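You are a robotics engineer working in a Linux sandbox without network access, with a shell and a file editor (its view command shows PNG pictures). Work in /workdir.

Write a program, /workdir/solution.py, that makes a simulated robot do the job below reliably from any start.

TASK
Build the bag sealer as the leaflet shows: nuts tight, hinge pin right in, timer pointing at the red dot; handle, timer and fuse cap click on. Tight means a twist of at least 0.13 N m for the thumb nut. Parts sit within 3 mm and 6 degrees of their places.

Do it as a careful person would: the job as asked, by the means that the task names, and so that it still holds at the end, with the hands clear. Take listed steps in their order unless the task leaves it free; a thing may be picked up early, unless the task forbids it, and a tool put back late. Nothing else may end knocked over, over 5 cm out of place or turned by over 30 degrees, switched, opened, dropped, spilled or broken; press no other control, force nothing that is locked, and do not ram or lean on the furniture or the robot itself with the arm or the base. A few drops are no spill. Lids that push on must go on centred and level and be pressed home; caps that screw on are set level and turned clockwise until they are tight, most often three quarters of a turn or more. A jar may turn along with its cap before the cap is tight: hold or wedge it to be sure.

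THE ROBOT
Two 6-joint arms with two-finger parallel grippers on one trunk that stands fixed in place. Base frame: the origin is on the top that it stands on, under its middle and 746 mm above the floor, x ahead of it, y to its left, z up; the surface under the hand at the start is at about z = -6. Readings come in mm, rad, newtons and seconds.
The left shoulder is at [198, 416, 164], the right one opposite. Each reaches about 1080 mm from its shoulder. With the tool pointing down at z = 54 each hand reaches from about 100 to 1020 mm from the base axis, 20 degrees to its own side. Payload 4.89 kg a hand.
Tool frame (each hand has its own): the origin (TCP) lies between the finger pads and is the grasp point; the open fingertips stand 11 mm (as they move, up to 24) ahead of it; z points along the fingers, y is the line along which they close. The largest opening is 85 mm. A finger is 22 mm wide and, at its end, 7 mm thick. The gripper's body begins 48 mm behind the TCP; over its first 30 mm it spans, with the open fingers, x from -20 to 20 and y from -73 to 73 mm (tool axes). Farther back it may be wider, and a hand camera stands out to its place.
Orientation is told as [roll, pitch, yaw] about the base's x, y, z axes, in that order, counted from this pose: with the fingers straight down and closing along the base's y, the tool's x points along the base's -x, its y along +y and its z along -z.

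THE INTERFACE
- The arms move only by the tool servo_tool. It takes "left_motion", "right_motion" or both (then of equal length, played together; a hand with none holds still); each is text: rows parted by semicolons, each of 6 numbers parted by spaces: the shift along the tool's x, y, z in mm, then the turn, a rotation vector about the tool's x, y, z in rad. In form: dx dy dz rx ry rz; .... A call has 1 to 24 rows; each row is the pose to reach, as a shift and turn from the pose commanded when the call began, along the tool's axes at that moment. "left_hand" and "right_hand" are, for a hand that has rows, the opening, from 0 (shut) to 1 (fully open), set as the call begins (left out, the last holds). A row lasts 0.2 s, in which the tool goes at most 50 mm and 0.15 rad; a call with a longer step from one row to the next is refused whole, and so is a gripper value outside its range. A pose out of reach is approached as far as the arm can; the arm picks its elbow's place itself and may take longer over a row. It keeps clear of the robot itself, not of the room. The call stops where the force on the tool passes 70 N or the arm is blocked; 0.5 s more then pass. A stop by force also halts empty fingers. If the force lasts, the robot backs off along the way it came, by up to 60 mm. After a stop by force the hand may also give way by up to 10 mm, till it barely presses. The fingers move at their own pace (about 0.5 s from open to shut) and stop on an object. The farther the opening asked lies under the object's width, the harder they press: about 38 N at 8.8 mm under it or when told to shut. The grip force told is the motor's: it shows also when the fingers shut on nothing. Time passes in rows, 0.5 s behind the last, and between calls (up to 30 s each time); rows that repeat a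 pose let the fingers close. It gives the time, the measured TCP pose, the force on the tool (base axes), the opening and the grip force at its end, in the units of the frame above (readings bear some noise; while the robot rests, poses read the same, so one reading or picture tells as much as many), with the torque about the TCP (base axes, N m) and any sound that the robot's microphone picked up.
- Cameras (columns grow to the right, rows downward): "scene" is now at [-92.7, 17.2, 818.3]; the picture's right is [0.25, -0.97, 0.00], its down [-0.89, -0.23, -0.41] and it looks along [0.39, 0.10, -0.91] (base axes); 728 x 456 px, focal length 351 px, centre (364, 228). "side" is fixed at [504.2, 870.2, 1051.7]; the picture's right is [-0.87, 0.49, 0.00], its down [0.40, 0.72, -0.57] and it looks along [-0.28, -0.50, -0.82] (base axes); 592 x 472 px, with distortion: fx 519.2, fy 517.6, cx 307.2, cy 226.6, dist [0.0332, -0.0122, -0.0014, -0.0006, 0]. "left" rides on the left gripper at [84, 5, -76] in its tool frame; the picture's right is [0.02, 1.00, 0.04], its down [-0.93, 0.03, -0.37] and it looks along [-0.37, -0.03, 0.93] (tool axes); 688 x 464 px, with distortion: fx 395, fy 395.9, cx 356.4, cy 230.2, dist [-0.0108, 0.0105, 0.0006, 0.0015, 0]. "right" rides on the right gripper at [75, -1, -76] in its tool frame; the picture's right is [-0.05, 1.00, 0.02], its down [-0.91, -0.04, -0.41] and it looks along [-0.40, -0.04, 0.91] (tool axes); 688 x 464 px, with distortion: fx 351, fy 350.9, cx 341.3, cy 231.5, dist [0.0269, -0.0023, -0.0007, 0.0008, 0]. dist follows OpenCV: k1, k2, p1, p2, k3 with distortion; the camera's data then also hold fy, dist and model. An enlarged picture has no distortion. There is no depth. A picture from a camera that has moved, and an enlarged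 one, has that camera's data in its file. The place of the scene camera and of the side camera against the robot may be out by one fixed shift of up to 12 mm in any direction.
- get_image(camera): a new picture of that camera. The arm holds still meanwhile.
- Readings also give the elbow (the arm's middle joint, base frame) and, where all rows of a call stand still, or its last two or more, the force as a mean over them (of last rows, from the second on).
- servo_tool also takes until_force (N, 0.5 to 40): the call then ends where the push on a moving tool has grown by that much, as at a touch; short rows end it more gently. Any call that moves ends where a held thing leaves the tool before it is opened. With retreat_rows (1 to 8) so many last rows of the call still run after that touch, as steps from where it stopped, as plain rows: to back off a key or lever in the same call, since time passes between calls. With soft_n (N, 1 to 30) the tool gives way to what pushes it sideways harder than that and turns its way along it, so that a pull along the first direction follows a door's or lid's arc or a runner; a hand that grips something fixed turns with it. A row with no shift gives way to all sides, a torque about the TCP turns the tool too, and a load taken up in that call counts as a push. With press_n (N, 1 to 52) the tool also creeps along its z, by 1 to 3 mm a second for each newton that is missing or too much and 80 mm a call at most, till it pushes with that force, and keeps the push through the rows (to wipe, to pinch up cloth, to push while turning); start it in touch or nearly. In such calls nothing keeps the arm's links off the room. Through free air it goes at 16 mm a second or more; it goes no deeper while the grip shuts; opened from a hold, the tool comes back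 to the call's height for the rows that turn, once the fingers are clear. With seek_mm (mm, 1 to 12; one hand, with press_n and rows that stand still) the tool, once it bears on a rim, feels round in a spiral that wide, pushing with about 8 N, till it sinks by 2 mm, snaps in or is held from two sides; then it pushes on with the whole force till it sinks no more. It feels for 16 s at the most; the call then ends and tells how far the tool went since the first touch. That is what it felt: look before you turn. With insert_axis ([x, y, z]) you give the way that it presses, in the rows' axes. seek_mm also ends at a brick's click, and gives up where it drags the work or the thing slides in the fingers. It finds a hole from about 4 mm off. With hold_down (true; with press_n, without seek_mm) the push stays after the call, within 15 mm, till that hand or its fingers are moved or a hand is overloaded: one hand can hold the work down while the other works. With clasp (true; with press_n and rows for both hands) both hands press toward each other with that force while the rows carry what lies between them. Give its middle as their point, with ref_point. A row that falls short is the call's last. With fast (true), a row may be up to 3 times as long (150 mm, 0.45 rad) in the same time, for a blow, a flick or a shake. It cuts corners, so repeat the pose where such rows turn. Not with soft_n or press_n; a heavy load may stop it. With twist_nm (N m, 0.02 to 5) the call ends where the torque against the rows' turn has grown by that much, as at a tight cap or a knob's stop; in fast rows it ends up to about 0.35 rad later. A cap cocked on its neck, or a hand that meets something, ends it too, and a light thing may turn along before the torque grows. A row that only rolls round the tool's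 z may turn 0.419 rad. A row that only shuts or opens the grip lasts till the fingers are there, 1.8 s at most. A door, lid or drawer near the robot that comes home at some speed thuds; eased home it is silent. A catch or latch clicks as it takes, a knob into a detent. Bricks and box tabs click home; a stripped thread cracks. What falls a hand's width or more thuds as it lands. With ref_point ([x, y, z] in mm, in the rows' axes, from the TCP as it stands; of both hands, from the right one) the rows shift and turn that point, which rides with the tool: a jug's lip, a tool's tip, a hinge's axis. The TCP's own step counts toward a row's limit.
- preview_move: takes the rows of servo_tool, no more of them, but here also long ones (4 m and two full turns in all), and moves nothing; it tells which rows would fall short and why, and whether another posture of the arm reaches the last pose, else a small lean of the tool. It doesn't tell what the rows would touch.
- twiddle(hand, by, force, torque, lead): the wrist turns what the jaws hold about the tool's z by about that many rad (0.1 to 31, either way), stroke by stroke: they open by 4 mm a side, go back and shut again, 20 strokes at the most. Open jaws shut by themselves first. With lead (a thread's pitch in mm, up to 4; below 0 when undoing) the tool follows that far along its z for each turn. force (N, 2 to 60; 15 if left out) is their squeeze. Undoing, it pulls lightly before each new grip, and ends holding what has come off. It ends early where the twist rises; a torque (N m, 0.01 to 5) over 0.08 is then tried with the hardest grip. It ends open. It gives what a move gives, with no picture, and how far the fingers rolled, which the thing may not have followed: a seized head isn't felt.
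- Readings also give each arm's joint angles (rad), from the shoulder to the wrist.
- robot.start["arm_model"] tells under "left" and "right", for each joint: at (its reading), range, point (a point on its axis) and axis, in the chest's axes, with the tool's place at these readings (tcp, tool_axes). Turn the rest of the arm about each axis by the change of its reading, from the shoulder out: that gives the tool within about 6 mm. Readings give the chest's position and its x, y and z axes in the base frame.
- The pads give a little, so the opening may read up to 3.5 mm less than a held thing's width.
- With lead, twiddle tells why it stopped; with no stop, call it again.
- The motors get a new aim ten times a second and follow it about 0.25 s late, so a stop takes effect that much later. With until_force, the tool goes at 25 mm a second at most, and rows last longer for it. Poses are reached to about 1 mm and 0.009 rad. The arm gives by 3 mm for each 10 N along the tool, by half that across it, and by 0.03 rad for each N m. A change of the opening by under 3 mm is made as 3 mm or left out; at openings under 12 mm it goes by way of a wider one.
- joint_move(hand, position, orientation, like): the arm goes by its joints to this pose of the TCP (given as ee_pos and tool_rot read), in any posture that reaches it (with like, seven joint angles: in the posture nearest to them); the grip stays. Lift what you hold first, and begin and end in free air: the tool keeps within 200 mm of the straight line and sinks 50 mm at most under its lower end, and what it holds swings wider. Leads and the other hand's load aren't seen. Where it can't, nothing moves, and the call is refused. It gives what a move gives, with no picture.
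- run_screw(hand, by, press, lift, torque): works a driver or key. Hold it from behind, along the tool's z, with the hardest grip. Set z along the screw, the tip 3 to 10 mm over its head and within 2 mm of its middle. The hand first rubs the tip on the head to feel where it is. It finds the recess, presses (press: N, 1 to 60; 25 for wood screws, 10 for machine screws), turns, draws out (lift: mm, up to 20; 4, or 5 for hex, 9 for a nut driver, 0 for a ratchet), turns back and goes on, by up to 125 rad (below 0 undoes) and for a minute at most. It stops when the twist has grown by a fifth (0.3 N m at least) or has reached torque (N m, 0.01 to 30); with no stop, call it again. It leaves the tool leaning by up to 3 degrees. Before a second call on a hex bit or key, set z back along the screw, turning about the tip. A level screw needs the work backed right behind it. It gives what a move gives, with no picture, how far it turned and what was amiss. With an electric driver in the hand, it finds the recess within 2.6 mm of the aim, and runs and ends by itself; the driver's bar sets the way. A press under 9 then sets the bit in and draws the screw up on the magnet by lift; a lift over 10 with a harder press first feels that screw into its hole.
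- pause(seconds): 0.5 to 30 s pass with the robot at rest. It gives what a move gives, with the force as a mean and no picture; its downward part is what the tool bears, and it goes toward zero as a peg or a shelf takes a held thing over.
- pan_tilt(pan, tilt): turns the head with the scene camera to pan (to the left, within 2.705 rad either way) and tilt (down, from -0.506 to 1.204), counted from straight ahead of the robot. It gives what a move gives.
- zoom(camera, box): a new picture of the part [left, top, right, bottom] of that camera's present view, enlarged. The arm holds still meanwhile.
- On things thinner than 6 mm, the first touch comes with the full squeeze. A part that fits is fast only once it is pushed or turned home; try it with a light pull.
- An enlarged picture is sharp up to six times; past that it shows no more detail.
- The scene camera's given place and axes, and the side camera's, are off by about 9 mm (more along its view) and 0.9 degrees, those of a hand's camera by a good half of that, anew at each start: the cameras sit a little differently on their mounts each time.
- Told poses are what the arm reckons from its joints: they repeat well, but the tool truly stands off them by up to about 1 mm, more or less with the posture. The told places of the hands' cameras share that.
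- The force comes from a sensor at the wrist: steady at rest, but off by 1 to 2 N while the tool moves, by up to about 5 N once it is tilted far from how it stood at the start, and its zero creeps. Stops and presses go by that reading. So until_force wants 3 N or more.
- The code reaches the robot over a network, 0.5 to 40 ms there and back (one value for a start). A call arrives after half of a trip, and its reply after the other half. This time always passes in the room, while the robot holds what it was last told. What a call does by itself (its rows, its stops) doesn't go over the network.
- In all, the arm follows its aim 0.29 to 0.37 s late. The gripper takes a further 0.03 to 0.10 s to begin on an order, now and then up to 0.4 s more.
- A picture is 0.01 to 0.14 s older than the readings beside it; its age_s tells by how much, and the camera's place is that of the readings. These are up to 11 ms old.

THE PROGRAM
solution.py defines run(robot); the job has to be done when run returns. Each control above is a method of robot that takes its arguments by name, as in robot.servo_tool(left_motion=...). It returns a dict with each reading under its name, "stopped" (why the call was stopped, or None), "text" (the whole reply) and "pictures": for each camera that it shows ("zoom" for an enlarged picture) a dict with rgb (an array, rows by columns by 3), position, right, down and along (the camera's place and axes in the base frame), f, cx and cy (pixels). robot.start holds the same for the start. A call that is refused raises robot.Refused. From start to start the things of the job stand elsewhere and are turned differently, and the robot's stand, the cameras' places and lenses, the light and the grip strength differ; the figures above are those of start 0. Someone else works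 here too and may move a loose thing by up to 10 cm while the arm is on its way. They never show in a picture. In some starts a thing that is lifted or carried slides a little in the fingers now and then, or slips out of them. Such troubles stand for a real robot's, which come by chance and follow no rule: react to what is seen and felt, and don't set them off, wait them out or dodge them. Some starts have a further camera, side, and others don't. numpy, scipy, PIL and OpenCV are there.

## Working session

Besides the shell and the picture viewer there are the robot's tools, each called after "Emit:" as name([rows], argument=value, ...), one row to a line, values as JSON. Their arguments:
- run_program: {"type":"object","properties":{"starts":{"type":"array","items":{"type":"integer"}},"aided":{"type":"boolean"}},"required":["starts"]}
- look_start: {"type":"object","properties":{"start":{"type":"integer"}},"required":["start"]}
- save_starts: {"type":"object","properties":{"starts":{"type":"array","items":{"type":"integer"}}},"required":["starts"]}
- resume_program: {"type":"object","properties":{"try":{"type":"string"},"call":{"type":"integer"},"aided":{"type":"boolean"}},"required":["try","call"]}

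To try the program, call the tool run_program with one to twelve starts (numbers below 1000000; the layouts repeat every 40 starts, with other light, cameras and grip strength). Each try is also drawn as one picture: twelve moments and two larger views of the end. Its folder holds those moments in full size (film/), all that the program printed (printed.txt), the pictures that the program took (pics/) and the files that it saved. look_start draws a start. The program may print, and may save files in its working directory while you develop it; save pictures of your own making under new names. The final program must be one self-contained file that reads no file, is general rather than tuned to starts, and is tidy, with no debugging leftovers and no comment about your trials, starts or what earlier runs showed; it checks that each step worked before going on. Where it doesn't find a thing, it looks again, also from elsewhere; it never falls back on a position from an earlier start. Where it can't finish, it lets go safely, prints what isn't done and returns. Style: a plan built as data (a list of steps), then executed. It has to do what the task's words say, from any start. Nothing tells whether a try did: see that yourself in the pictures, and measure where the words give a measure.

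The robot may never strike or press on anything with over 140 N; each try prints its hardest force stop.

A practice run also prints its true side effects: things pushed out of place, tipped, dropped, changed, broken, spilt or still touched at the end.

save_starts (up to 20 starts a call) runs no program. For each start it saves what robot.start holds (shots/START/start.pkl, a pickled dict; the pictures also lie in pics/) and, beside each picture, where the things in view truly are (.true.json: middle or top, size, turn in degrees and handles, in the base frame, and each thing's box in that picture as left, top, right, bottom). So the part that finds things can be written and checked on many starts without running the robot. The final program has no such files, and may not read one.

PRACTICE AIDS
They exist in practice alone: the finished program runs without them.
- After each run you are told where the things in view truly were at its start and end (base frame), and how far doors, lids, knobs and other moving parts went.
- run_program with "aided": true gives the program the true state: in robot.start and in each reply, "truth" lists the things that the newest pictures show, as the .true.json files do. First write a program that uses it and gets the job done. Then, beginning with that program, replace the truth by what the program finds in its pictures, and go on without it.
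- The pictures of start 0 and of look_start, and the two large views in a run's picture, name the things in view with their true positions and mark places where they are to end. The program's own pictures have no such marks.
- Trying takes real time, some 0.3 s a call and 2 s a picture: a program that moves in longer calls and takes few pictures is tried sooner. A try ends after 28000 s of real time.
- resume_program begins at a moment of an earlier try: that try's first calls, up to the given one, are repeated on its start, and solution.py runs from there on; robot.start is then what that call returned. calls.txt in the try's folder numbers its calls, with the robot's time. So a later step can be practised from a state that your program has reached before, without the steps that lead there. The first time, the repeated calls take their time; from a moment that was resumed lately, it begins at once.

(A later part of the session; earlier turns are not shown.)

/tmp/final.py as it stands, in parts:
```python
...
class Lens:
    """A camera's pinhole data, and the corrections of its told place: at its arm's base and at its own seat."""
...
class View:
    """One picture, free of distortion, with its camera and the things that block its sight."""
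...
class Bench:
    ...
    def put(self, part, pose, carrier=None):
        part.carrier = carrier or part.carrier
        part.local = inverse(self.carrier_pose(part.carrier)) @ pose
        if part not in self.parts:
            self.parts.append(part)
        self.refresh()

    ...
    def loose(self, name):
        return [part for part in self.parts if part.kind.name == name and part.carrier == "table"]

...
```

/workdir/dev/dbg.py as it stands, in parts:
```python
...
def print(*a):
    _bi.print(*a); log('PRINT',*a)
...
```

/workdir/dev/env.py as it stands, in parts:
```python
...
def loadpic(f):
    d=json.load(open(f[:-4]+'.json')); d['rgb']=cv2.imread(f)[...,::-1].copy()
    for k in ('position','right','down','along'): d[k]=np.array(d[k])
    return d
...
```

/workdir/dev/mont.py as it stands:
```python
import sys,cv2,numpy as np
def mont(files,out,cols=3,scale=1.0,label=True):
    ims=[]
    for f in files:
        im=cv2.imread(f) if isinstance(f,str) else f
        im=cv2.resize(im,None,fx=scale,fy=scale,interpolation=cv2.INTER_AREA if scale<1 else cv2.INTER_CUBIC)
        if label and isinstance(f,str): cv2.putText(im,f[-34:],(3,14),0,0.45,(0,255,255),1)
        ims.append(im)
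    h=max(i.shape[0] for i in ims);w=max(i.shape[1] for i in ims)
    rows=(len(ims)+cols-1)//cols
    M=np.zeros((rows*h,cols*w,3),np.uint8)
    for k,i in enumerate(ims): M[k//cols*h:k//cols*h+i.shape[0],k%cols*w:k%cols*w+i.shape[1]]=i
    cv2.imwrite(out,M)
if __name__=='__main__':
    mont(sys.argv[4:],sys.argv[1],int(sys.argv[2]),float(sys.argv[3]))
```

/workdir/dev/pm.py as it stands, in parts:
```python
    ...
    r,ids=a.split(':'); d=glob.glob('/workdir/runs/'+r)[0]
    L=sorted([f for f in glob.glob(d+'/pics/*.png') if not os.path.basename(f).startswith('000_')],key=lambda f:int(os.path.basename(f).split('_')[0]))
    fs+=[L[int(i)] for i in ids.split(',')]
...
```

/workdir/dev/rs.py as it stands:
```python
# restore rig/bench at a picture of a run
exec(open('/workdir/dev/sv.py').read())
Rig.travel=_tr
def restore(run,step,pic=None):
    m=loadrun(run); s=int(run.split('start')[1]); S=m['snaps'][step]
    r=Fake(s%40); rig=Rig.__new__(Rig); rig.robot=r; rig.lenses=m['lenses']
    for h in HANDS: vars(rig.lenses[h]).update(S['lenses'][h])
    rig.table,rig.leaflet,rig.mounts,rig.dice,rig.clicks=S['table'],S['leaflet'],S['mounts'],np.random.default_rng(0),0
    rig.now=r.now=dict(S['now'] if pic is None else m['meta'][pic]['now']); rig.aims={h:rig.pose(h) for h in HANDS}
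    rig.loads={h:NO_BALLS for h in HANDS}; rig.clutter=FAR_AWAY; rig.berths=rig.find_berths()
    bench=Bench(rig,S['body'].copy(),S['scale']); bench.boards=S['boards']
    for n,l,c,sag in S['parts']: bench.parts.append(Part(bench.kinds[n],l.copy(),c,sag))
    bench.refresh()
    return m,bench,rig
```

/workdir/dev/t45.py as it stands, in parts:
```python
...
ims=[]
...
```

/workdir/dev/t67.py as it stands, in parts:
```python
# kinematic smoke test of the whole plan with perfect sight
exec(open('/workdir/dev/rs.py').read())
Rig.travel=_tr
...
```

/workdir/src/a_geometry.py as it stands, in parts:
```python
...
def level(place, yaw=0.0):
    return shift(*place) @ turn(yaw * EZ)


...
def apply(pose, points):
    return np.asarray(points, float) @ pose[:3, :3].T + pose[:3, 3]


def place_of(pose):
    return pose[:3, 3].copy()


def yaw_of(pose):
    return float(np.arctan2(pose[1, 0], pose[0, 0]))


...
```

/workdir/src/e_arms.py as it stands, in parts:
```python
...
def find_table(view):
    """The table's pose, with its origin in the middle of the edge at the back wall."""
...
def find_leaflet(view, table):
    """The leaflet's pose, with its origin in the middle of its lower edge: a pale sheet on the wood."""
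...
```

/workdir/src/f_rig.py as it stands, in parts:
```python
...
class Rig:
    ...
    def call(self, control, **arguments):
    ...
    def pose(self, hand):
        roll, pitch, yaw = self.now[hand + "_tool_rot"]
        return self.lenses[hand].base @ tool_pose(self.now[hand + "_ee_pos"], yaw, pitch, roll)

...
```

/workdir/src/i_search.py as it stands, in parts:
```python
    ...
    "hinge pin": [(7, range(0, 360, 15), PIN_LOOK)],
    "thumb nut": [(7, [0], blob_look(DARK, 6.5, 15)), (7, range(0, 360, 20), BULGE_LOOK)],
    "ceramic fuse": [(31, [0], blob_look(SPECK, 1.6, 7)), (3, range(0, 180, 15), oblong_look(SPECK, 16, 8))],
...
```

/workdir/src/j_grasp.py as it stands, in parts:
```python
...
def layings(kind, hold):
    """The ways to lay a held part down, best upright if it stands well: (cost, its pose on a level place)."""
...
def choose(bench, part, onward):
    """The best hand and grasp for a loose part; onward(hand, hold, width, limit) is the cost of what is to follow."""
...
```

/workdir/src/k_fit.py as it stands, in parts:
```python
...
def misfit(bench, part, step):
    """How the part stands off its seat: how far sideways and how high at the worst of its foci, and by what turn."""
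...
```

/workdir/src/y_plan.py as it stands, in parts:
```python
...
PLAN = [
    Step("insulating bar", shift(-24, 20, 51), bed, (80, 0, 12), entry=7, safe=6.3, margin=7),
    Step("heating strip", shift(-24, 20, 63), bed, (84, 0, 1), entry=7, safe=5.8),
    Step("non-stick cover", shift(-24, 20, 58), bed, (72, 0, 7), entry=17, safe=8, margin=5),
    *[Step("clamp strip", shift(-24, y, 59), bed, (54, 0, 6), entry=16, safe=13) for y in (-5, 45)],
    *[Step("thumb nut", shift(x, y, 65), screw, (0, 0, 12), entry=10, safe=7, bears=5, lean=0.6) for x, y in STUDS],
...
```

```bash
cd /workdir; cat src/k_fit.py
```

```text
# ---------------------------------------------------------------- watching the work with both cameras

def watch(bench, hand, kind, pose, poses):
    """Put the other hand's camera where it sees the part at this pose from another side than the working hand's."""
    rig, watcher = bench.rig, OTHER[hand]
    needed, foci = rig.sweep(hand, [rig.pose(hand), *poses]), apply(pose, kind.foci)
    points = (foci[:, None] + circle(3 * EZ, EZ, 9, 6)[0]).reshape(-1, 3)
    blinds = [(finger_shape(rig.gap(hand), 0), poses[0]), (bench.shape, bench.body)]
    bulk = rig.bulk(hand, joints_for(hand, poses[0]))
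    centre, own_eye = foci.mean(0), place_of(poses[0] @ rig.mount(hand))
    options = []
    for view in [rig.pose(watcher)] + [rig.aimed(watcher, centre, distance, yaw, pitch) for distance in (230, 300, 400)
                                       for yaw in np.arange(16) * PI / 8 for pitch in (-0.3, -0.55, -0.75)]:
        joints, eye = joints_for(watcher, view), place_of(view @ rig.mount(watcher))
        if joints is not None:
            seen = rig.frames(watcher, view, points) & in_sight(eye, points, blinds + [(finger_shape(FULL_GAP, 4), view)], bulk)
            spread = norm(np.cross(*unit(np.array([eye - centre, own_eye - centre]) @ pose[:3, :3] * (kind.round, 1, 1))))
            effort = np.abs(joints - rig.joints(watcher)).max()
            cost = norm(eye - centre) / 1500 + 0.04 * effort + 0.05 * (effort > 0.02) + 0.4 * max(joints[0] - 0.55, 0)
            options.append((seen.mean() ** 1.5 * min(spread, 0.85) - cost, view))
    for _, view in sorted(options, key=lambda option: -option[0]):
        if rig.ease(watcher, [view]) > 12 and ball_gap(rig.balls(watcher, joints_for(watcher, view)), needed) > 32:
            clear, way, _ = rig.route(watcher, view, needed, 15)
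            if clear >= 0:
                rig.follow(watcher, way, FULL_GAP, settle=1)
                return
    rig.make_way(watcher, needed)


def both_views(bench, hand, part):
    """Close-ups of a part on or over the body by both cameras, which the body itself brings into agreement."""
    rig, views = bench.rig, []
    bench.body[2, 3] = bench.height
    for eye, slack in ((OTHER[hand], (3, 3, 1, 0.002, 0.002, 0.008)), (hand, (0.6, 0.6, 0.25, 0, 0, 0.0007))):
        if not rig.frames(eye, rig.pose(eye), apply(bench.pose(part), [part.kind.shape.middle, *part.kind.foci])).any():
            continue
        own = close_ups(bench, eye, part.kind, bench.pose(part), 12) + [rig.look(eye, bench.on_body(LANDMARKS), 30)]
        fit = fit_edges(bench.shape, bench.body, own, slack, (3, 1.5, 0.8, 0.5, 0.35), 1.0, bench.things()[1:])
        log("  body", eye, fit.score, fit.count, offset(bench.body, fit.pose) * (1, 1, 1, 57, 57, 57))  # DEV
        if fit.score < (0.45 if fit.count > 500 else 0.33) and fit.count > 100:
            bench.body = find_body(bench, OTHER[hand])
            bench.refresh()
            raise Trouble("the body no longer stands where it stood")
        if eye == hand:
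            bench.body = fit.pose
        else:
            moved, play = offset(bench.body, fit.pose) * (1, 1, 0, 0, 0, 1), np.array([0.8, 0.8, 0, 0, 0, 0.0025])
            bench.body = nudged(bench.body, moved - np.clip(moved, -play, play))
        for view in own:
            view.pose = bench.body @ inverse(fit.pose) @ view.pose
        views += own
    return views


def follow_base(bench, base, views):
    """Note how the fitted part that is to take another has shifted within its play."""
    pose = bench.pose(base)
    fit = fit_edges(base.kind.shape, pose, views, (1, 2, 1, 0, 0.004, 0.008), (3, 1.5, 0.8, 0.5, 0.35), 1.0,
                    bench.things(but=base), pose[:3, :3])
    log("  base", fit.score, fit.count, offset(pose, fit.pose) * (1, 1, 1, 57, 57, 57))  # DEV
    if fit.score > 0.45:
        bench.put(base, fit.pose)


def measure(bench, part, step, guesses=()):
    """See where the part is, in the fingers or on the body: near where it was or a guess has it. Tells whether it shows."""
    kind, views = part.kind, both_views(bench, part.hand, part)
    if step.on:
        follow_base(bench, bench.base(step), views)
    pose, tool, blinds = bench.pose(part), bench.rig.pose(part.hand), bench.things(but=part)
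    fit = fit_held(kind, [pose, *guesses], tool, views, blinds)
    if kind.round and views and norm(views[0].eye - views[-1].eye) < 20:      # one camera alone does not tell the distance
        ray = unit(apply(pose, kind.shape.middle) - views[0].eye)
        fit.pose = shift(*-(offset(pose, fit.pose)[:3] @ ray) * ray) @ fit.pose
    axes = tool[:3, :3]  # DEV
    log("  part", fit.score, fit.weakest, fit.count, np.r_[offset(pose, fit.pose)[:3] @ axes, 57 * offset(pose, fit.pose)[3:] @ axes], fit.sag)  # DEV
    if fit.score > 0.35:
        part.sag = fit.sag
        bench.put(part, oriented(kind, fit.pose, views, blinds))
    return fit.score > 0.35


def nearest_twin(kind, pose):
    return max(kind.twins, key=lambda twin: np.trace(inverse(twin) @ pose))


def misfit(bench, part, step):
    """How the part stands off its seat: how far sideways and how high at the worst of its foci, and by what turn."""
    local = inverse(bench.seat(step)) @ bench.pose(part)
    twin = nearest_twin(part.kind, local)
    shifts = apply(local, sagged(part.kind.foci, part.sag)) - apply(twin, part.kind.foci)
    angles = turn_of(local @ inverse(twin)) * (1, 1, not part.kind.spins)
    log("  misfit", shifts.ravel(), np.degrees(angles))  # DEV
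    return norm(shifts[:, :2]).max(), shifts[:, 2].max(), angles


def inspect(bench, part, step, proud=1.3):
    """Look how a part that has been let go sits; if it seems askew or more than so much proud, look anew from elsewhere."""
    rig, seat, pose = bench.rig, bench.seat(step), bench.pose(part)
    middle = apply(pose, part.kind.shape.middle)
    over = (middle - apply(seat, part.kind.shape.middle)) @ seat[:3, 2]
    guesses = [seat @ nearest_twin(part.kind, inverse(seat) @ pose)]
    guesses += [shift(*-sunk * seat[:3, 2]) @ pose for sunk in np.arange(over - 4, 2, -4)]
    if part.hand and rig.gap(part.hand) > 5 and norm(place_of(rig.pose(part.hand)) - middle) < 100 and (
            measure(bench, part, step, guesses)):
        aside, high, angles = misfit(bench, part, step)
        if aside < 2 and high < proud and norm(angles) < 0.06:
            return aside, high, angles
    part.hand = look_down(bench, middle, 200 if part.kind.round else 260)
    watch(bench, part.hand, part.kind, pose, [rig.pose(part.hand)])
    if not measure(bench, part, step, [pose, *guesses]):
        bench.forget(part)
        raise Trouble("it does not show where it should be")
    return misfit(bench, part, step)


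# ---------------------------------------------------------------- setting a part in

FINE, FINE_ROUND = (0.22, 0.22, 0.6, 0.003, 0.003, 0.0018), (0.25, 0.25, 0.35, 0.006, 0.006, 0.006)
OVER_ALL = 112.0        # a height that clears all of the body


def set_in(bench, part, step, twin):
    """Carry the held part to its seat, line it up by sight, lower it till it bears or the fingers must stop, and let go."""
    rig, hand, kind = bench.rig, part.carrier, part.kind
    part.hand = hand

    def seated(height):
        return bench.seat(step) @ shift(z=height) @ twin

    def tool(height):
        return seated(height) @ inverse(part.local)

    def height():
        return (place_of(rig.pose(hand)) - place_of(tool(0))) @ axis

    def lower(goal):
        return rig.push(hand, (goal - height()) * axis, 5) if height() > goal + 0.7 else 0.0

    def sight():
        expected = tool(0)
        if not measure(bench, part, step):
            raise Trouble("it does not show in the fingers")
        if norm(offset(expected, tool(0))[3:]) > 0.12:
            raise Trouble("it has swung in the fingers")

    entry, axis = step.entry * bench.scale, bench.seat(step)[:3, 2]
    hover = entry + step.margin
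    over_all = raised(tool(hover), max(bench.on_body(OVER_ALL * EZ)[2] - seated(hover)[2, 3], 20))
    rig.travel(hand, over_all, then=[tool(0)], settle=0)
    watch(bench, hand, kind, seated(hover), [tool(hover), tool(0), raised(tool(0), 70)])
    sight()
    rig.move(hand, tool(hover + max(part.sag, 0)), stride=12, settle=1)
    sight()
    short = seating(bench, step, hand, part.local, rig.gap(hand), twins=[twin])[2]
    if short is None:
        raise Trouble("it has slid in the fingers")
    short, hover = np.clip(short - 1, 0, step.safe * bench.scale), hover + max(part.sag, 0)
    rig.land(hand, tool(hover), place_of(seated(hover)), FINE_ROUND if kind.round else FINE)
    if kind.shape.limp:
        lower(entry + part.sag - 2)
        rig.wiggle(hand, -2 * axis)
    if lower(short) > 2.5 and height() > step.bears + 2.5:
        log("STUCK", step.name, height())  # DEV
        rig.wiggle(hand, -1.2 * axis)
        if lower(short) > 2.5 and height() > step.bears + 2.5:
            stuck = height()
            if rig.push(hand, 5 * axis, 9, 1.0) < 2:       # else it is caught, as a nut by its thread
                rig.move(hand, tool(hover + 2), stride=8)
                raise Trouble(f"it bears {stuck:.0f} mm short of its seat")
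    log("SET IN", step.name, "short", short, "height", height())  # DEV
    if step.push:
        rig.bear(hand, -axis, step.push, lambda: rig.clicks > 0 or height() < short + 1)
        log("PUSHED", height(), rig.clicks)  # DEV
    if step.slide:
        rig.push(hand, step.slide * bench.body[:3, 0], 4, 1.2)
    let_go(bench, part, "body")


def deliver(bench, part, step):
    """Seat the held part; if its grip does not allow that or has failed twice, pass it on or lay it down."""
    rig, hand = bench.rig, part.carrier
    part.tries += 1
    if part.tries <= 3:
        twin = seating(bench, step, hand, part.local, rig.gap(hand))[1]
        if twin is not None:
            return set_in(bench, part, step, twin)
        places = [place for place in EXCHANGES if rig.dice.random() * part.tries < 1]
        _, pose, choice = handing(bench, step, hand, part.local, rig.gap(hand), places=places)
        log("handing", None if pose is None else (place_of(pose), yaw_of(pose), choice.cost))  # DEV
        if choice:
            giving = pose @ inverse(part.local)
            rig.travel(hand, giving, then=[giving @ shift(z=-70)])
            return pick(bench, part, choice)
    set_down(bench, part, step)
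```

```bash
cd /workdir; cat dev/sv.py | head -20; cat src/h_calibrate.py | sed -n 60,156p; awk '$2>1700' runs/030_start555/calls.txt | awk '{printf "%s:%d%s ", $1,$2,substr($4,1,1)}' | head -c 2500
```

```text
exec(open('/workdir/dev/env.py').read()); exec(open('/workdir/dev/fake.py').read())
log=lambda *a:None
RUNS=['010_start24','010_start7']+[f'011_start{s}' for s in (3,5,6,7,11,14,17,28)]+sorted(os.path.basename(d) for d in glob.glob('/workdir/runs/012_*'))
def survey(run,tag='survey'):
    m=loadrun(run); s=int(run.split('start')[1]); r=Fake(s%40); rig=Rig.__new__(Rig); rig.robot=r; rig.now=r.now; rig.lenses=m['lenses']; rig.table=m['table']; rig.leaflet=m['leaflet']; rig.mounts={}; rig.dice=np.random.default_rng(0)
    for x in m['meta']:
        if x['cam'] in HANDS and x['cam'] not in rig.mounts: rig.mounts[x['cam']]=inverse(inverse(x['base'])@x['tool'])@told_pose(loadpic(x['file']))
    bench=Bench(rig,m['body'],m['scale']); V=[]
    for x in m['meta']:
        if x['tag']==tag and x['cam'] in HANDS:
            rig.now=x['now']; h=x['cam']
            V.append(View(loadpic(x['file']),rig.lenses[h],[(finger_shape(rig.gap(k),0.8),rig.pose(k)) for k in HANDS],np.vstack([rig.bulk(OTHER[h]),rig.balls(h)[:TRUNK_BALLS]]))); V[-1].meta=x
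    for v in V:
        if v.focal[0]<600: v.lens.greys.append(np.median(warmth(sample(v.rgb,v.project(apply(v.meta['tool'],[(11,s*45.5,z) for s in (-1,1) for z in range(-16,6,3)])))+0.0)))
    return m,bench,V
def true_pose(bench,t):
    n=t['name']; k=bench.kinds[n]; H={'timer knob':18,'fuse cap':24}.get(n)
    return level(t['centre'],np.radians(t['yaw']))@shift(z=-(H*bench.scale/2 if H else k.shape.middle[2]))
            continue
        view = rig.look(hand)
        guesses = bench.body, spot_body(view, rig.table, rig.leaflet).pose
        fit = fit_body_roughly(bench, view, [guess @ turn(yaw * EZ) for guess in guesses for yaw in (0, PI)])
        log("find_body", hand, fit.score, fit.count)  # DEV
        if fit.score > 0.35 and fit.count > 150:
            return level(place_of(fit.pose), yaw_of(fit.pose))
        scene = View(rig.call("get_image", camera="scene")["pictures"]["scene"], rig.lenses["scene"], balls=rig.own_balls())
        bench.body = max((spot_body(v, rig.table, rig.leaflet) for v in (view, scene)), key=lambda spot: spot.score).pose
        bench.refresh()
    raise Trouble("the sealer's body was not found")


def align_room(bench):
    """Shift the room as the head's camera saw it, so that the body in that picture stands where it truly does."""
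    rig = bench.rig
    start = raised(bench.body, rig.table[2, 3] - bench.body[2, 3])
    fit = best_fit([fit_edges(bench.rough_shape, shift(x, y) @ start, [rig.scene], (15, 15, 0, 0, 0, 0.02), (10, 6, 4, 4), 4)
                    for x, y in itertools.product((-16, 0, 16), repeat=2)])
    error = place_of(bench.body) - place_of(fit.pose)
    log("align", fit.score, fit.count, error)  # DEV
    if fit.score > 0.25 and norm(error) < 40:
        rig.scene.pose, rig.table, rig.leaflet = (shift(*error) @ pose for pose in (rig.scene.pose, rig.table, rig.leaflet))
        rig.berths = rig.find_berths()


STATIONS = [(0, 330, -PI / 2, 0.35), (40, 230, -PI / 2, -0.5), (40, 220, 0, -0.35), (40, 230, PI / 2, 0), (-40, 200, PI, 0)]
SPARE_STATIONS = [(0, 250, PI / 2, -0.45), (0, 320, PI / 2, 0.3), (0, 230, -PI / 2, 0), (0, 240, PI, -0.4), (0, 300, 0, 0.2)]
LANDMARKS = np.array([(-94, 20, 65), (46, -5, 65), (125, 20, 90), (-24, -39, 60), (86, 20, 65), (-127, -44, 70)], float)


def sight_body(bench, hand):
    """The camera's told pose and the body's landmarks as it sees them from here; None if they show badly."""
    view = bench.rig.look(hand)
    pose = fit_body_roughly(bench, view, [bench.body]).pose
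    views = [bench.rig.look(hand, apply(pose, bench.scale * np.array(point)), 48) for point in ((-80, 0, 65), (90, 10, 75))]
    fit = fit_edges(bench.shape, pose, views, (9, 9, 9, 0.03, 0.03, 0.03), (3, 2, 1, 0.5, 0.4, 0.4))
    log("station", hand, fit.score, fit.count)  # DEV
    return (view.told, apply(inverse(view.pose) @ fit.pose, bench.scale * LANDMARKS)) if fit.score > 0.4 else None


def solve_camera(bench, sightings):
    """The camera's seat, the body's pose and its scale that make all sightings agree, and how far each is off."""
    def unpack(x):
        return shift(*x[:3]) @ turn(x[3:6]), level(place_of(bench.body) + x[6:9], yaw_of(bench.body) + x[9]), 1 + x[10]

    def misses(x):
        error, body, size = unpack(x)
        return np.ravel([apply(told @ error, size * seen) - apply(body, size * bench.scale * LANDMARKS)
                         for told, seen in sightings])

    result = least_squares(misses, np.zeros(11))
    error, body, size = unpack(result.x)
    return error, body, size * bench.scale, np.sqrt((result.fun.reshape(len(sightings), -1) ** 2).mean(1))


def calibrate(bench, hand):
    """Find how the hand's camera truly sits by looking at the body from all sides; gives the body's pose and scale."""
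    rig = bench.rig
    for _ in range(3):
        bench.body = find_body(bench, hand)
        bench.refresh()
        align_room(bench)
        sightings = []
        for stations in (STATIONS, SPARE_STATIONS):
            poses = [easy_view(rig, hand, bench.on_body((x, 0, 60)), distance, yaw_of(bench.body) + yaw, pitch)
                     for x, distance, yaw, pitch in stations]
            for pose in sorted((pose for pose in poses if pose is not None), key=lambda pose: joints_for(hand, pose)[5],
                               reverse=bool(rig.joints(hand)[5] > 0)):
                with suppress(Trouble):
                    rig.travel(hand, pose)
                    sightings += filter(None, [sight_body(bench, hand)])
                if len(sightings) >= len(STATIONS):
                    error, body, scale, misses = solve_camera(bench, sightings)
                    log("cal", hand, place_of(error), scale, place_of(body), yaw_of(body), misses)  # DEV
                    if misses.max() < 0.33:
                        rig.lenses[hand].error = error
                        return body, scale
                    del sightings[misses.argmax()]
    raise Trouble(f"the {hand} camera's views of the body do not agree")


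def set_up(rig):
    """Find the body and its size, and bring both hand cameras and both arms into agreement on it."""
    bench = Bench(rig, spot_body(rig.scene, rig.table, rig.leaflet).pose, USUAL_SCALE)
    (body, scale), (left_body, left_scale) = calibrate(bench, "right"), calibrate(bench, "left")
    bench = Bench(rig, raised(body, DECK * (scale - left_scale) / 2), (scale + left_scale) / 2)
    left_body = raised(left_body, DECK * (left_scale - bench.scale))
    if norm(offset(left_body, bench.body) * (1, 1, 1, 150, 150, 150)) < 3:
        rig.lenses["left"].base = bench.body @ inverse(left_body)
        rig.aims["left"] = rig.lenses["left"].base @ rig.aims["left"]
    else:
        bench.body = left_body
    align_room(bench)
    rig.table[2, 3] = bench.height
    bench.refresh()
    return bench
813:1701s 814:1702s 815:1703s 816:1705s 817:1707s 818:1708s 819:1708z 820:1708z 821:1708z 822:1708z 823:1710s 824:1711s 825:1712s 826:1714s 827:1716s 828:1717s 829:1718s 830:1719s 831:1720s 832:1721s 833:1721s 834:1722s 835:1723s 836:1725s 837:1727s 838:1727z 839:1727z 840:1727z 841:1727z 842:1734s 843:1739s 844:1743s 845:1743z 846:1743z 847:1745s 848:1745z 849:1746s 850:1747s 851:1748s 852:1749s 853:1751s 854:1753s 855:1755s 856:1758s 857:1760s 858:1765s 859:1768s 860:1771s 861:1771g 862:1776s 863:1776g 864:1778s 865:1778g 866:1781s 867:1781g 868:1784s 869:1784z 870:1787s 871:1787z 872:1787z 873:1787z 874:1797s 875:1797z 876:1797z 877:1799s 878:1799z 879:1800s 880:1801s 881:1803s 882:1804s 883:1809s 884:1811s 885:1815s 886:1819s 887:1819z 888:1821s 889:1821z 890:1823s 891:1824s 892:1825s 893:1826s 894:1828s 895:1829s 896:1831s 897:1834s 898:1840s 899:1842s 900:1842z 901:1844s 902:1844z 903:1846s 904:1852s 905:1855s 906:1857s 907:1861s 908:1861g 909:1867s 910:1867g 911:1870s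 912:1870g 913:1872s 914:1872g 915:1875s 916:1875z 917:1879s 918:1879z 919:1879z 920:1879z 921:1888s 922:1888z 923:1893s 924:1893z 925:1893z 926:1893z 927:1905s 928:1908s 929:1908g 930:1910s 931:1910g 932:1912s 933:1912g 934:1915s 935:1915g 936:1917s 937:1917g 938:1919s 939:1919g 940:1925s 941:1925g 942:1927s 943:1927g 944:1929s 945:1929g 946:1932s 947:1932g 948:1934s 949:1934g 950:1936s 951:1936g 952:1940s 953:1940z 954:1945s 955:1945z 956:1945z 957:1945z 958:1954s 959:1954z 960:1957s 961:1957z 962:1957z 963:1957z 964:1966s 965:1966z 966:1973s 967:1973z 968:1979s 969:1979z 970:1979z 971:1979z 972:1990s 973:1990z 974:1995s 975:1995z 976:2000s 977:2000z 978:2000z 979:2000z 980:2011s 981:2011z 982:2016s 983:2016z 984:2016z 985:2016z 986:2027s 987:2027z 988:2032s 989:2032z 990:2032z 991:2032z 992:2043s 993:2043z 994:2048s 995:2048g 996:2050s 997:2050g 998:2054s 999:2054g 1000:2056s 1001:2056g 1002:2058s 1003:2058g 1004:2062s 1005:2062g 1006:2064s 1007:2064g 1008:2068s 1009:2068g 1010:2071s 1011:2071g 1012:2074s 1013:2074g 1014:2076s 1015:2076g 1016:2082s 1017:2083s 1018:2083g 1019:2085s 1020:2085g 1021:2087s 1022:2087g 1023:2093s 1024:2093z 1025:2097s 1026:2097z 1027:2102s 1028:2102z 1029:2109s 1030:2109z 1031:2114s 1032:2114z 1033:2119s 1034:2119z 1035:2123s 1036:2123z 1037:2129s 1038:2129z 1039:2129z 1040:2129z 1041:2140s 1042:2140z 1043:2145s 1044:2145z 1045:2145z 1046:2145z 1047:2156s 1048:2156z 1049:2161s 1050:2161z 1051:2161z 1052:2161z 1053:2173s 1054:2173z 1055:2178s 1056:2178z 105
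```

```bash
cd /workdir; awk '$1>780 && $1<=813' runs/030_start555/calls.txt | awk '{printf "%s:%d%s ", $1,$2,substr($4,1,1)}'; P=runs/030_start555/pics; python3 dev/mont.py /tmp/m.png 4 0.5 $(for n in 845 846 848 861 869 871 875 878 887 889 900 902 915 917 922 924; do ls $P/${n}_*.png | head -1; done)
```

```text
781:1659s 782:1659g 783:1661s 784:1661g 785:1663s 786:1663z 787:1665s 788:1665z 789:1669s 790:1669z 791:1671s 792:1671z 793:1672s 794:1673s 795:1674s 796:1676s 797:1677s 798:1680s 799:1682s 800:1687s 801:1692s 802:1695s 803:1695z 804:1695z 805:1696z 806:1696z 807:1698s 808:1698z 809:1698z 810:1698z 811:1698z 812:1699s 813:1701s ls: cannot access 'runs/030_start555/pics/845_*.png': No such file or directory
ls: cannot access 'runs/030_start555/pics/848_*.png': No such file or directory
ls: cannot access 'runs/030_start555/pics/861_*.png': No such file or directory
ls: cannot access 'runs/030_start555/pics/871_*.png': No such file or directory
ls: cannot access 'runs/030_start555/pics/875_*.png': No such file or directory
ls: cannot access 'runs/030_start555/pics/887_*.png': No such file or directory
ls: cannot access 'runs/030_start555/pics/889_*.png': No such file or directory
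ls: cannot access 'runs/030_start555/pics/902_*.png': No such file or directory
ls: cannot access 'runs/030_start555/pics/915_*.png': No such file or directory
ls: cannot access 'runs/030_start555/pics/917_*.png': No such file or directory
ls: cannot access 'runs/030_start555/pics/922_*.png': No such file or directory
ls: cannot access 'runs/030_start555/pics/924_*.png': No such file or directory
```

View /tmp/m.png

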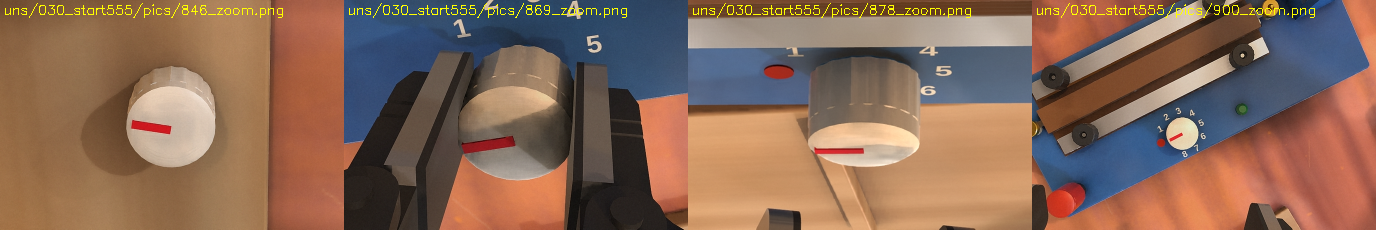

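```bash
cd /workdir; cat > dev/pc.py <<'E'
# usage: pc.py run cols scale call...   -> /tmp/m.png
import sys,glob,os,cv2
sys.path.insert(0,'/workdir/dev')
from mont import mont
def pics(run):
    d='/workdir/runs/'+run
    fs=sorted([f for f in glob.glob(d+'/pics/*.png') if not os.path.basename(f).startswith('000_')],key=lambda f:int(os.path.basename(f).split('_')[0]))
    cs=[int(l.split()[0]) for l in open(d+'/calls.txt') if l.split()[3] in('zoom','get_image')]
    if len(fs)!=len(cs): print('mismatch',len(fs),len(cs))
    return dict(zip(cs,fs))
if __name__=='__main__':
    P=pics(sys.argv[1]); ims=[]
    for c in sys.argv[4:]:
        im=cv2.imread(P[int(c)]); cv2.putText(im,c,(5,30),0,1,(0,255,255),2); ims.append(im)
    mont(ims,'/tmp/m.png',int(sys.argv[2]),float(sys.argv[3]))
E
python3 dev/pc.py 030_start555 4 0.5 845 846 848 861 869 871 875 878 887 889 900 902 915 917 922 924
```

```text
Traceback (most recent call last):
  File "/workdir/dev/pc.py", line 14, in <module>
    im=cv2.imread(P[int(c)]); cv2.putText(im,c,(5,30),0,1,(0,255,255),2); ims.append(im)
                  ~^^^^^^^^
KeyError: 915
```

View /tmp/m.png

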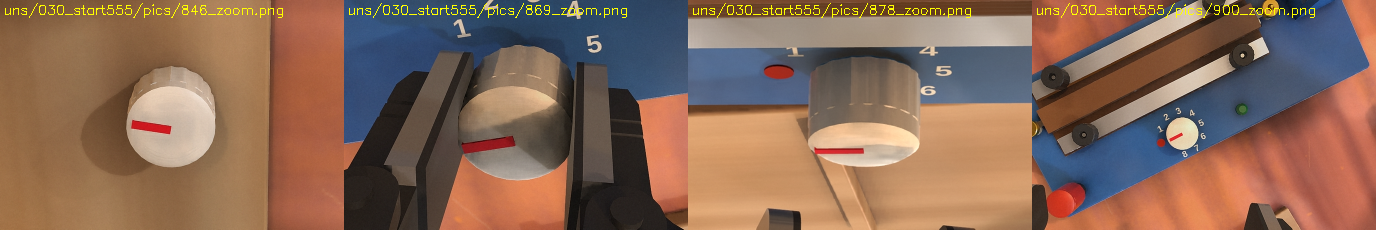

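```bash
cd /workdir; sed -i 's/im=cv2.imread(P\[int(c)\])/c=str(min(k for k in P if k>=int(c))); im=cv2.imread(P[int(c)])/' dev/pc.py; python3 dev/pc.py 030_start555 4 0.5 845 846 848 861 869 871 875 878 887 889 900 902 916 918 922 924
```

```text
(no output)
```

View /tmp/m.png

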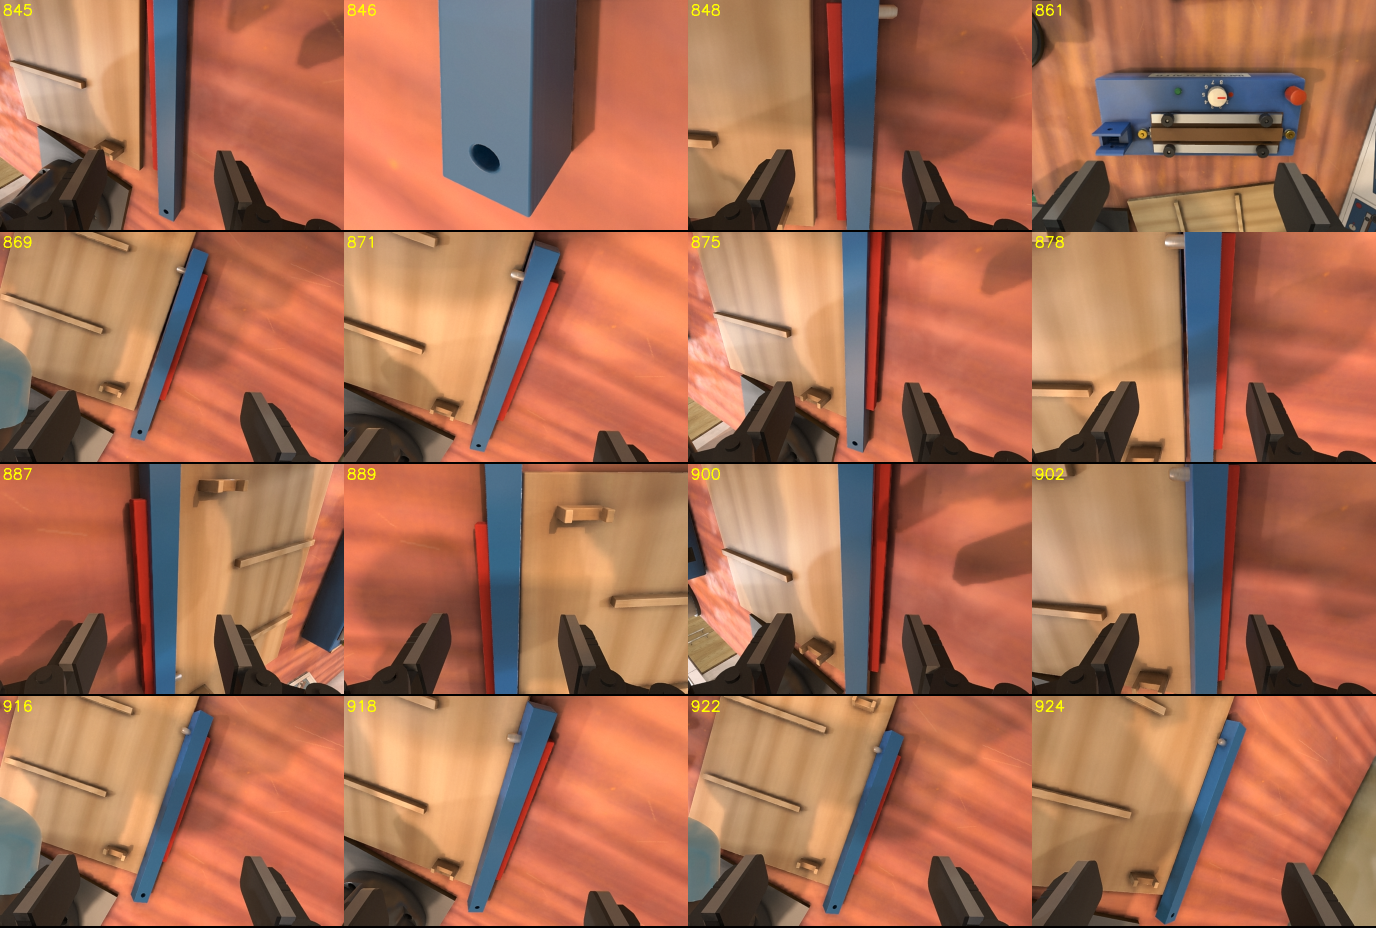

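```bash
cd /workdir; ls -d runs/0*_start* | while read d; do s=${d##*start}; if [ $((s%40)) = 36 ] || [ $((s%40)) = 35 ]; then echo $d $(ls $d/meta.pkl 2>/dev/null); fi; done; awk '$1>425' runs/030_start556/calls.txt | awk '{printf "%s:%d%s ", $1,$2,substr($4,1,1)}'; echo; awk '$1>40 && $1<190' runs/030_start556/calls.txt | awk '{printf "%s%s ", $1,substr($4,1,1)}'
```

```text
runs/020_start435 runs/020_start435/meta.pkl
runs/020_start436 runs/020_start436/meta.pkl
runs/021_start436 runs/021_start436/meta.pkl
runs/022_start436 runs/022_start436/meta.pkl
runs/025_start475 runs/025_start475/meta.pkl
runs/025_start476 runs/025_start476/meta.pkl
runs/030_start555
runs/030_start556
426:526z 427:527s 428:527z 429:529s 430:530s 431:531s 432:532s 433:534s 434:535s 435:537s 436:541s 437:544s 438:544z 439:544z 440:544z 441:544z 442:546s 443:546z 444:546z 445:547z 446:547z 447:548s 448:549s 449:551s 450:553s 451:554s 452:554z 453:554z 454:554z 455:554z 456:558s 457:560s 458:561s 459:562s 460:563s 461:565s 462:566s 463:605t 464:608s 465:609s 466:610s 467:650t 468:652s 469:693t 470:695s 471:696s 472:710t 473:711s 474:713s 475:713z 476:713z 477:716s 478:720s 479:720z 480:720z 481:720z 482:720z 483:727s 484:731s 485:733s 486:736s 487:740s 488:742s 489:747s 490:749s 491:752s 492:754s 493:756s 494:759s 495:760s 496:763s 497:765s 498:766s 499:769s 500:771s 501:773s 502:776s 
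41g 42z 43z 44s 45g 46z 47z 48s 49g 50z 51z 52s 53s 54g 55s 56g 57s 58g 59s 60g 61s 62g 63s 64g 65s 66g 67s 68g 69s 70g 71s 72g 73s 74g 75s 76g 77s 78z 79s 80z 81z 82z 83s 84z 85s 86z 87z 88z 89s 90z 91s 92z 93z 94z 95s 96z 97s 98z 99z 100z 101s 102z 103s 104z 105z 106z 107s 108z 109s 110z 111z 112z 113s 114z 115s 116z 117s 118z 119s 120z 121s 122z 123s 124z 125s 126z 127s 128z 129s 130z 131s 132z 133s 134z 135s 136z 137s 138z 139s 140z 141s 142z 143s 144z 145s 146z 147s 148s 149z 150s 151z 152s 153s 154z 155s 156z 157s 158z 159s 160z 161s 162z 163s 164z 165s 166z 167s 168z 169z 170s 171z 172z 173z 174s 175s 176s 177s 178s 179s 180s 181s 182z 183z 184z 185z 186z 187z 188z 189s 
```

```bash
cd /workdir; cat > dev/t68.py <<'E'
exec(open('/workdir/dev/rs.py').read())
m,bench,rig=restore('025_start476',6)
print(place_of(bench.body),bench.scale,place_of(rig.table),yaw_of(rig.table),place_of(rig.leaflet))
for p in bench.parts: print(p.kind.name,p.carrier,apply(bench.pose(p),p.kind.shape.middle))
# the room as seen in 556
sc=loadpic('/workdir/runs/030_start556/pics/000_scene.png'); v=View(sc,Lens(sc)); T=find_table(v); L=find_leaflet(v,T); print('556',place_of(T),yaw_of(T),place_of(L),yaw_of(L))
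st=PLAN[6]
nuts=bench.loose('thumb nut')
for p,xyz in zip(nuts,[(210,395,0),(297,386,8),(362,450,0)]): bench.put(p,level((xyz[0],xyz[1],bench.height+xyz[2]),0))
for p in nuts:
    print(place_of(bench.pose(p)),misfit(bench,p,st)[0])
    for on in (partial(seating,bench,st),lambda hand,hold,*_:layings(p.kind,hold)[0]):
        t=time.process_time(); c=choose(bench,p,on); print('   ',c.cost,c.hand,time.process_time()-t)
E
python3 dev/t68.py; python3 dev/pc.py 030_start556 5 0.4 125 127 129 131 133 135 137 139 141 143 145 147 150 152 155 157 159 161 163 165
```

```text
[336.87 -18.19  -2.69] 0.922795902324526 [731.87 -27.75  -2.83] -0.06981317007977318 [515.16 -44.68  -2.83]
pressure arm table [ 289.24 -405.63   16.85]
insulating bar body [363.02 -30.99  50.07]
clamp strip body [357.68  -9.26  55.01]
clamp strip body [367.66 -53.69  54.71]
heating strip body [362.6  -30.78  57.78]
non-stick cover body [362.21 -30.61  54.86]
fuse cap table [437.57 395.21  16.36]
arm handle table [502.84 198.75  21.14]
timer knob table [251.83 425.    13.4 ]
hinge pin table [502.55 329.4   11.93]
thumb nut table [212.81 395.83   2.84]
thumb nut table [364.65 450.5    3.16]
thumb nut body [420.33   6.    62.85]
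thumb nut table [299.92 386.72  11.45]
ceramic fuse table [366.37 333.62  20.48]
556 [708.81 -59.27  -5.  ] -0.06981317007977318 [512.61 -69.61  -5.  ] -0.04363323129985825
[210.   395.    -2.69] 472.8514784625052
    22.58025513247936 right 2.472215448
    21.88834597173404 right 1.8020009369999999
[297.   386.     5.31] 454.3003056466286
    11.079786919432715 left 1.3716561289999998
    11.009912462920477 left 0.9833918260000001
[362.   450.    -2.69] 521.3685717439041
    5.115322205616707 left 0.4181901020000005
    4.352825057446245 left 0.2166348290000002
```

View /tmp/m.png

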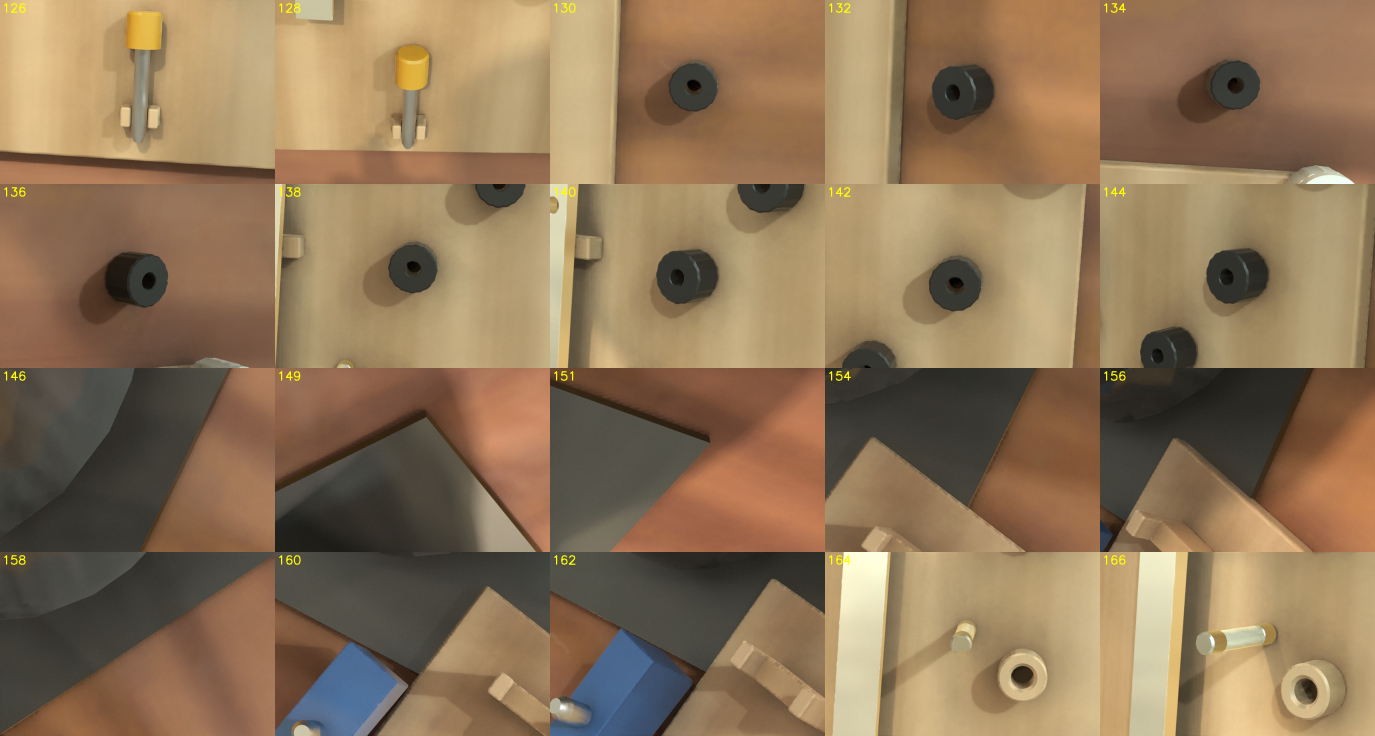

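Emit:
save_starts(starts=[555,556])

```text
shots/555: start.pkl, pics/000_scene.true.json, pics/000_right.true.json, pics/000_left.true.json, pics/000_side.true.json
shots/556: start.pkl, pics/000_scene.true.json, pics/000_right.true.json, pics/000_left.true.json, pics/000_side.true.json
```

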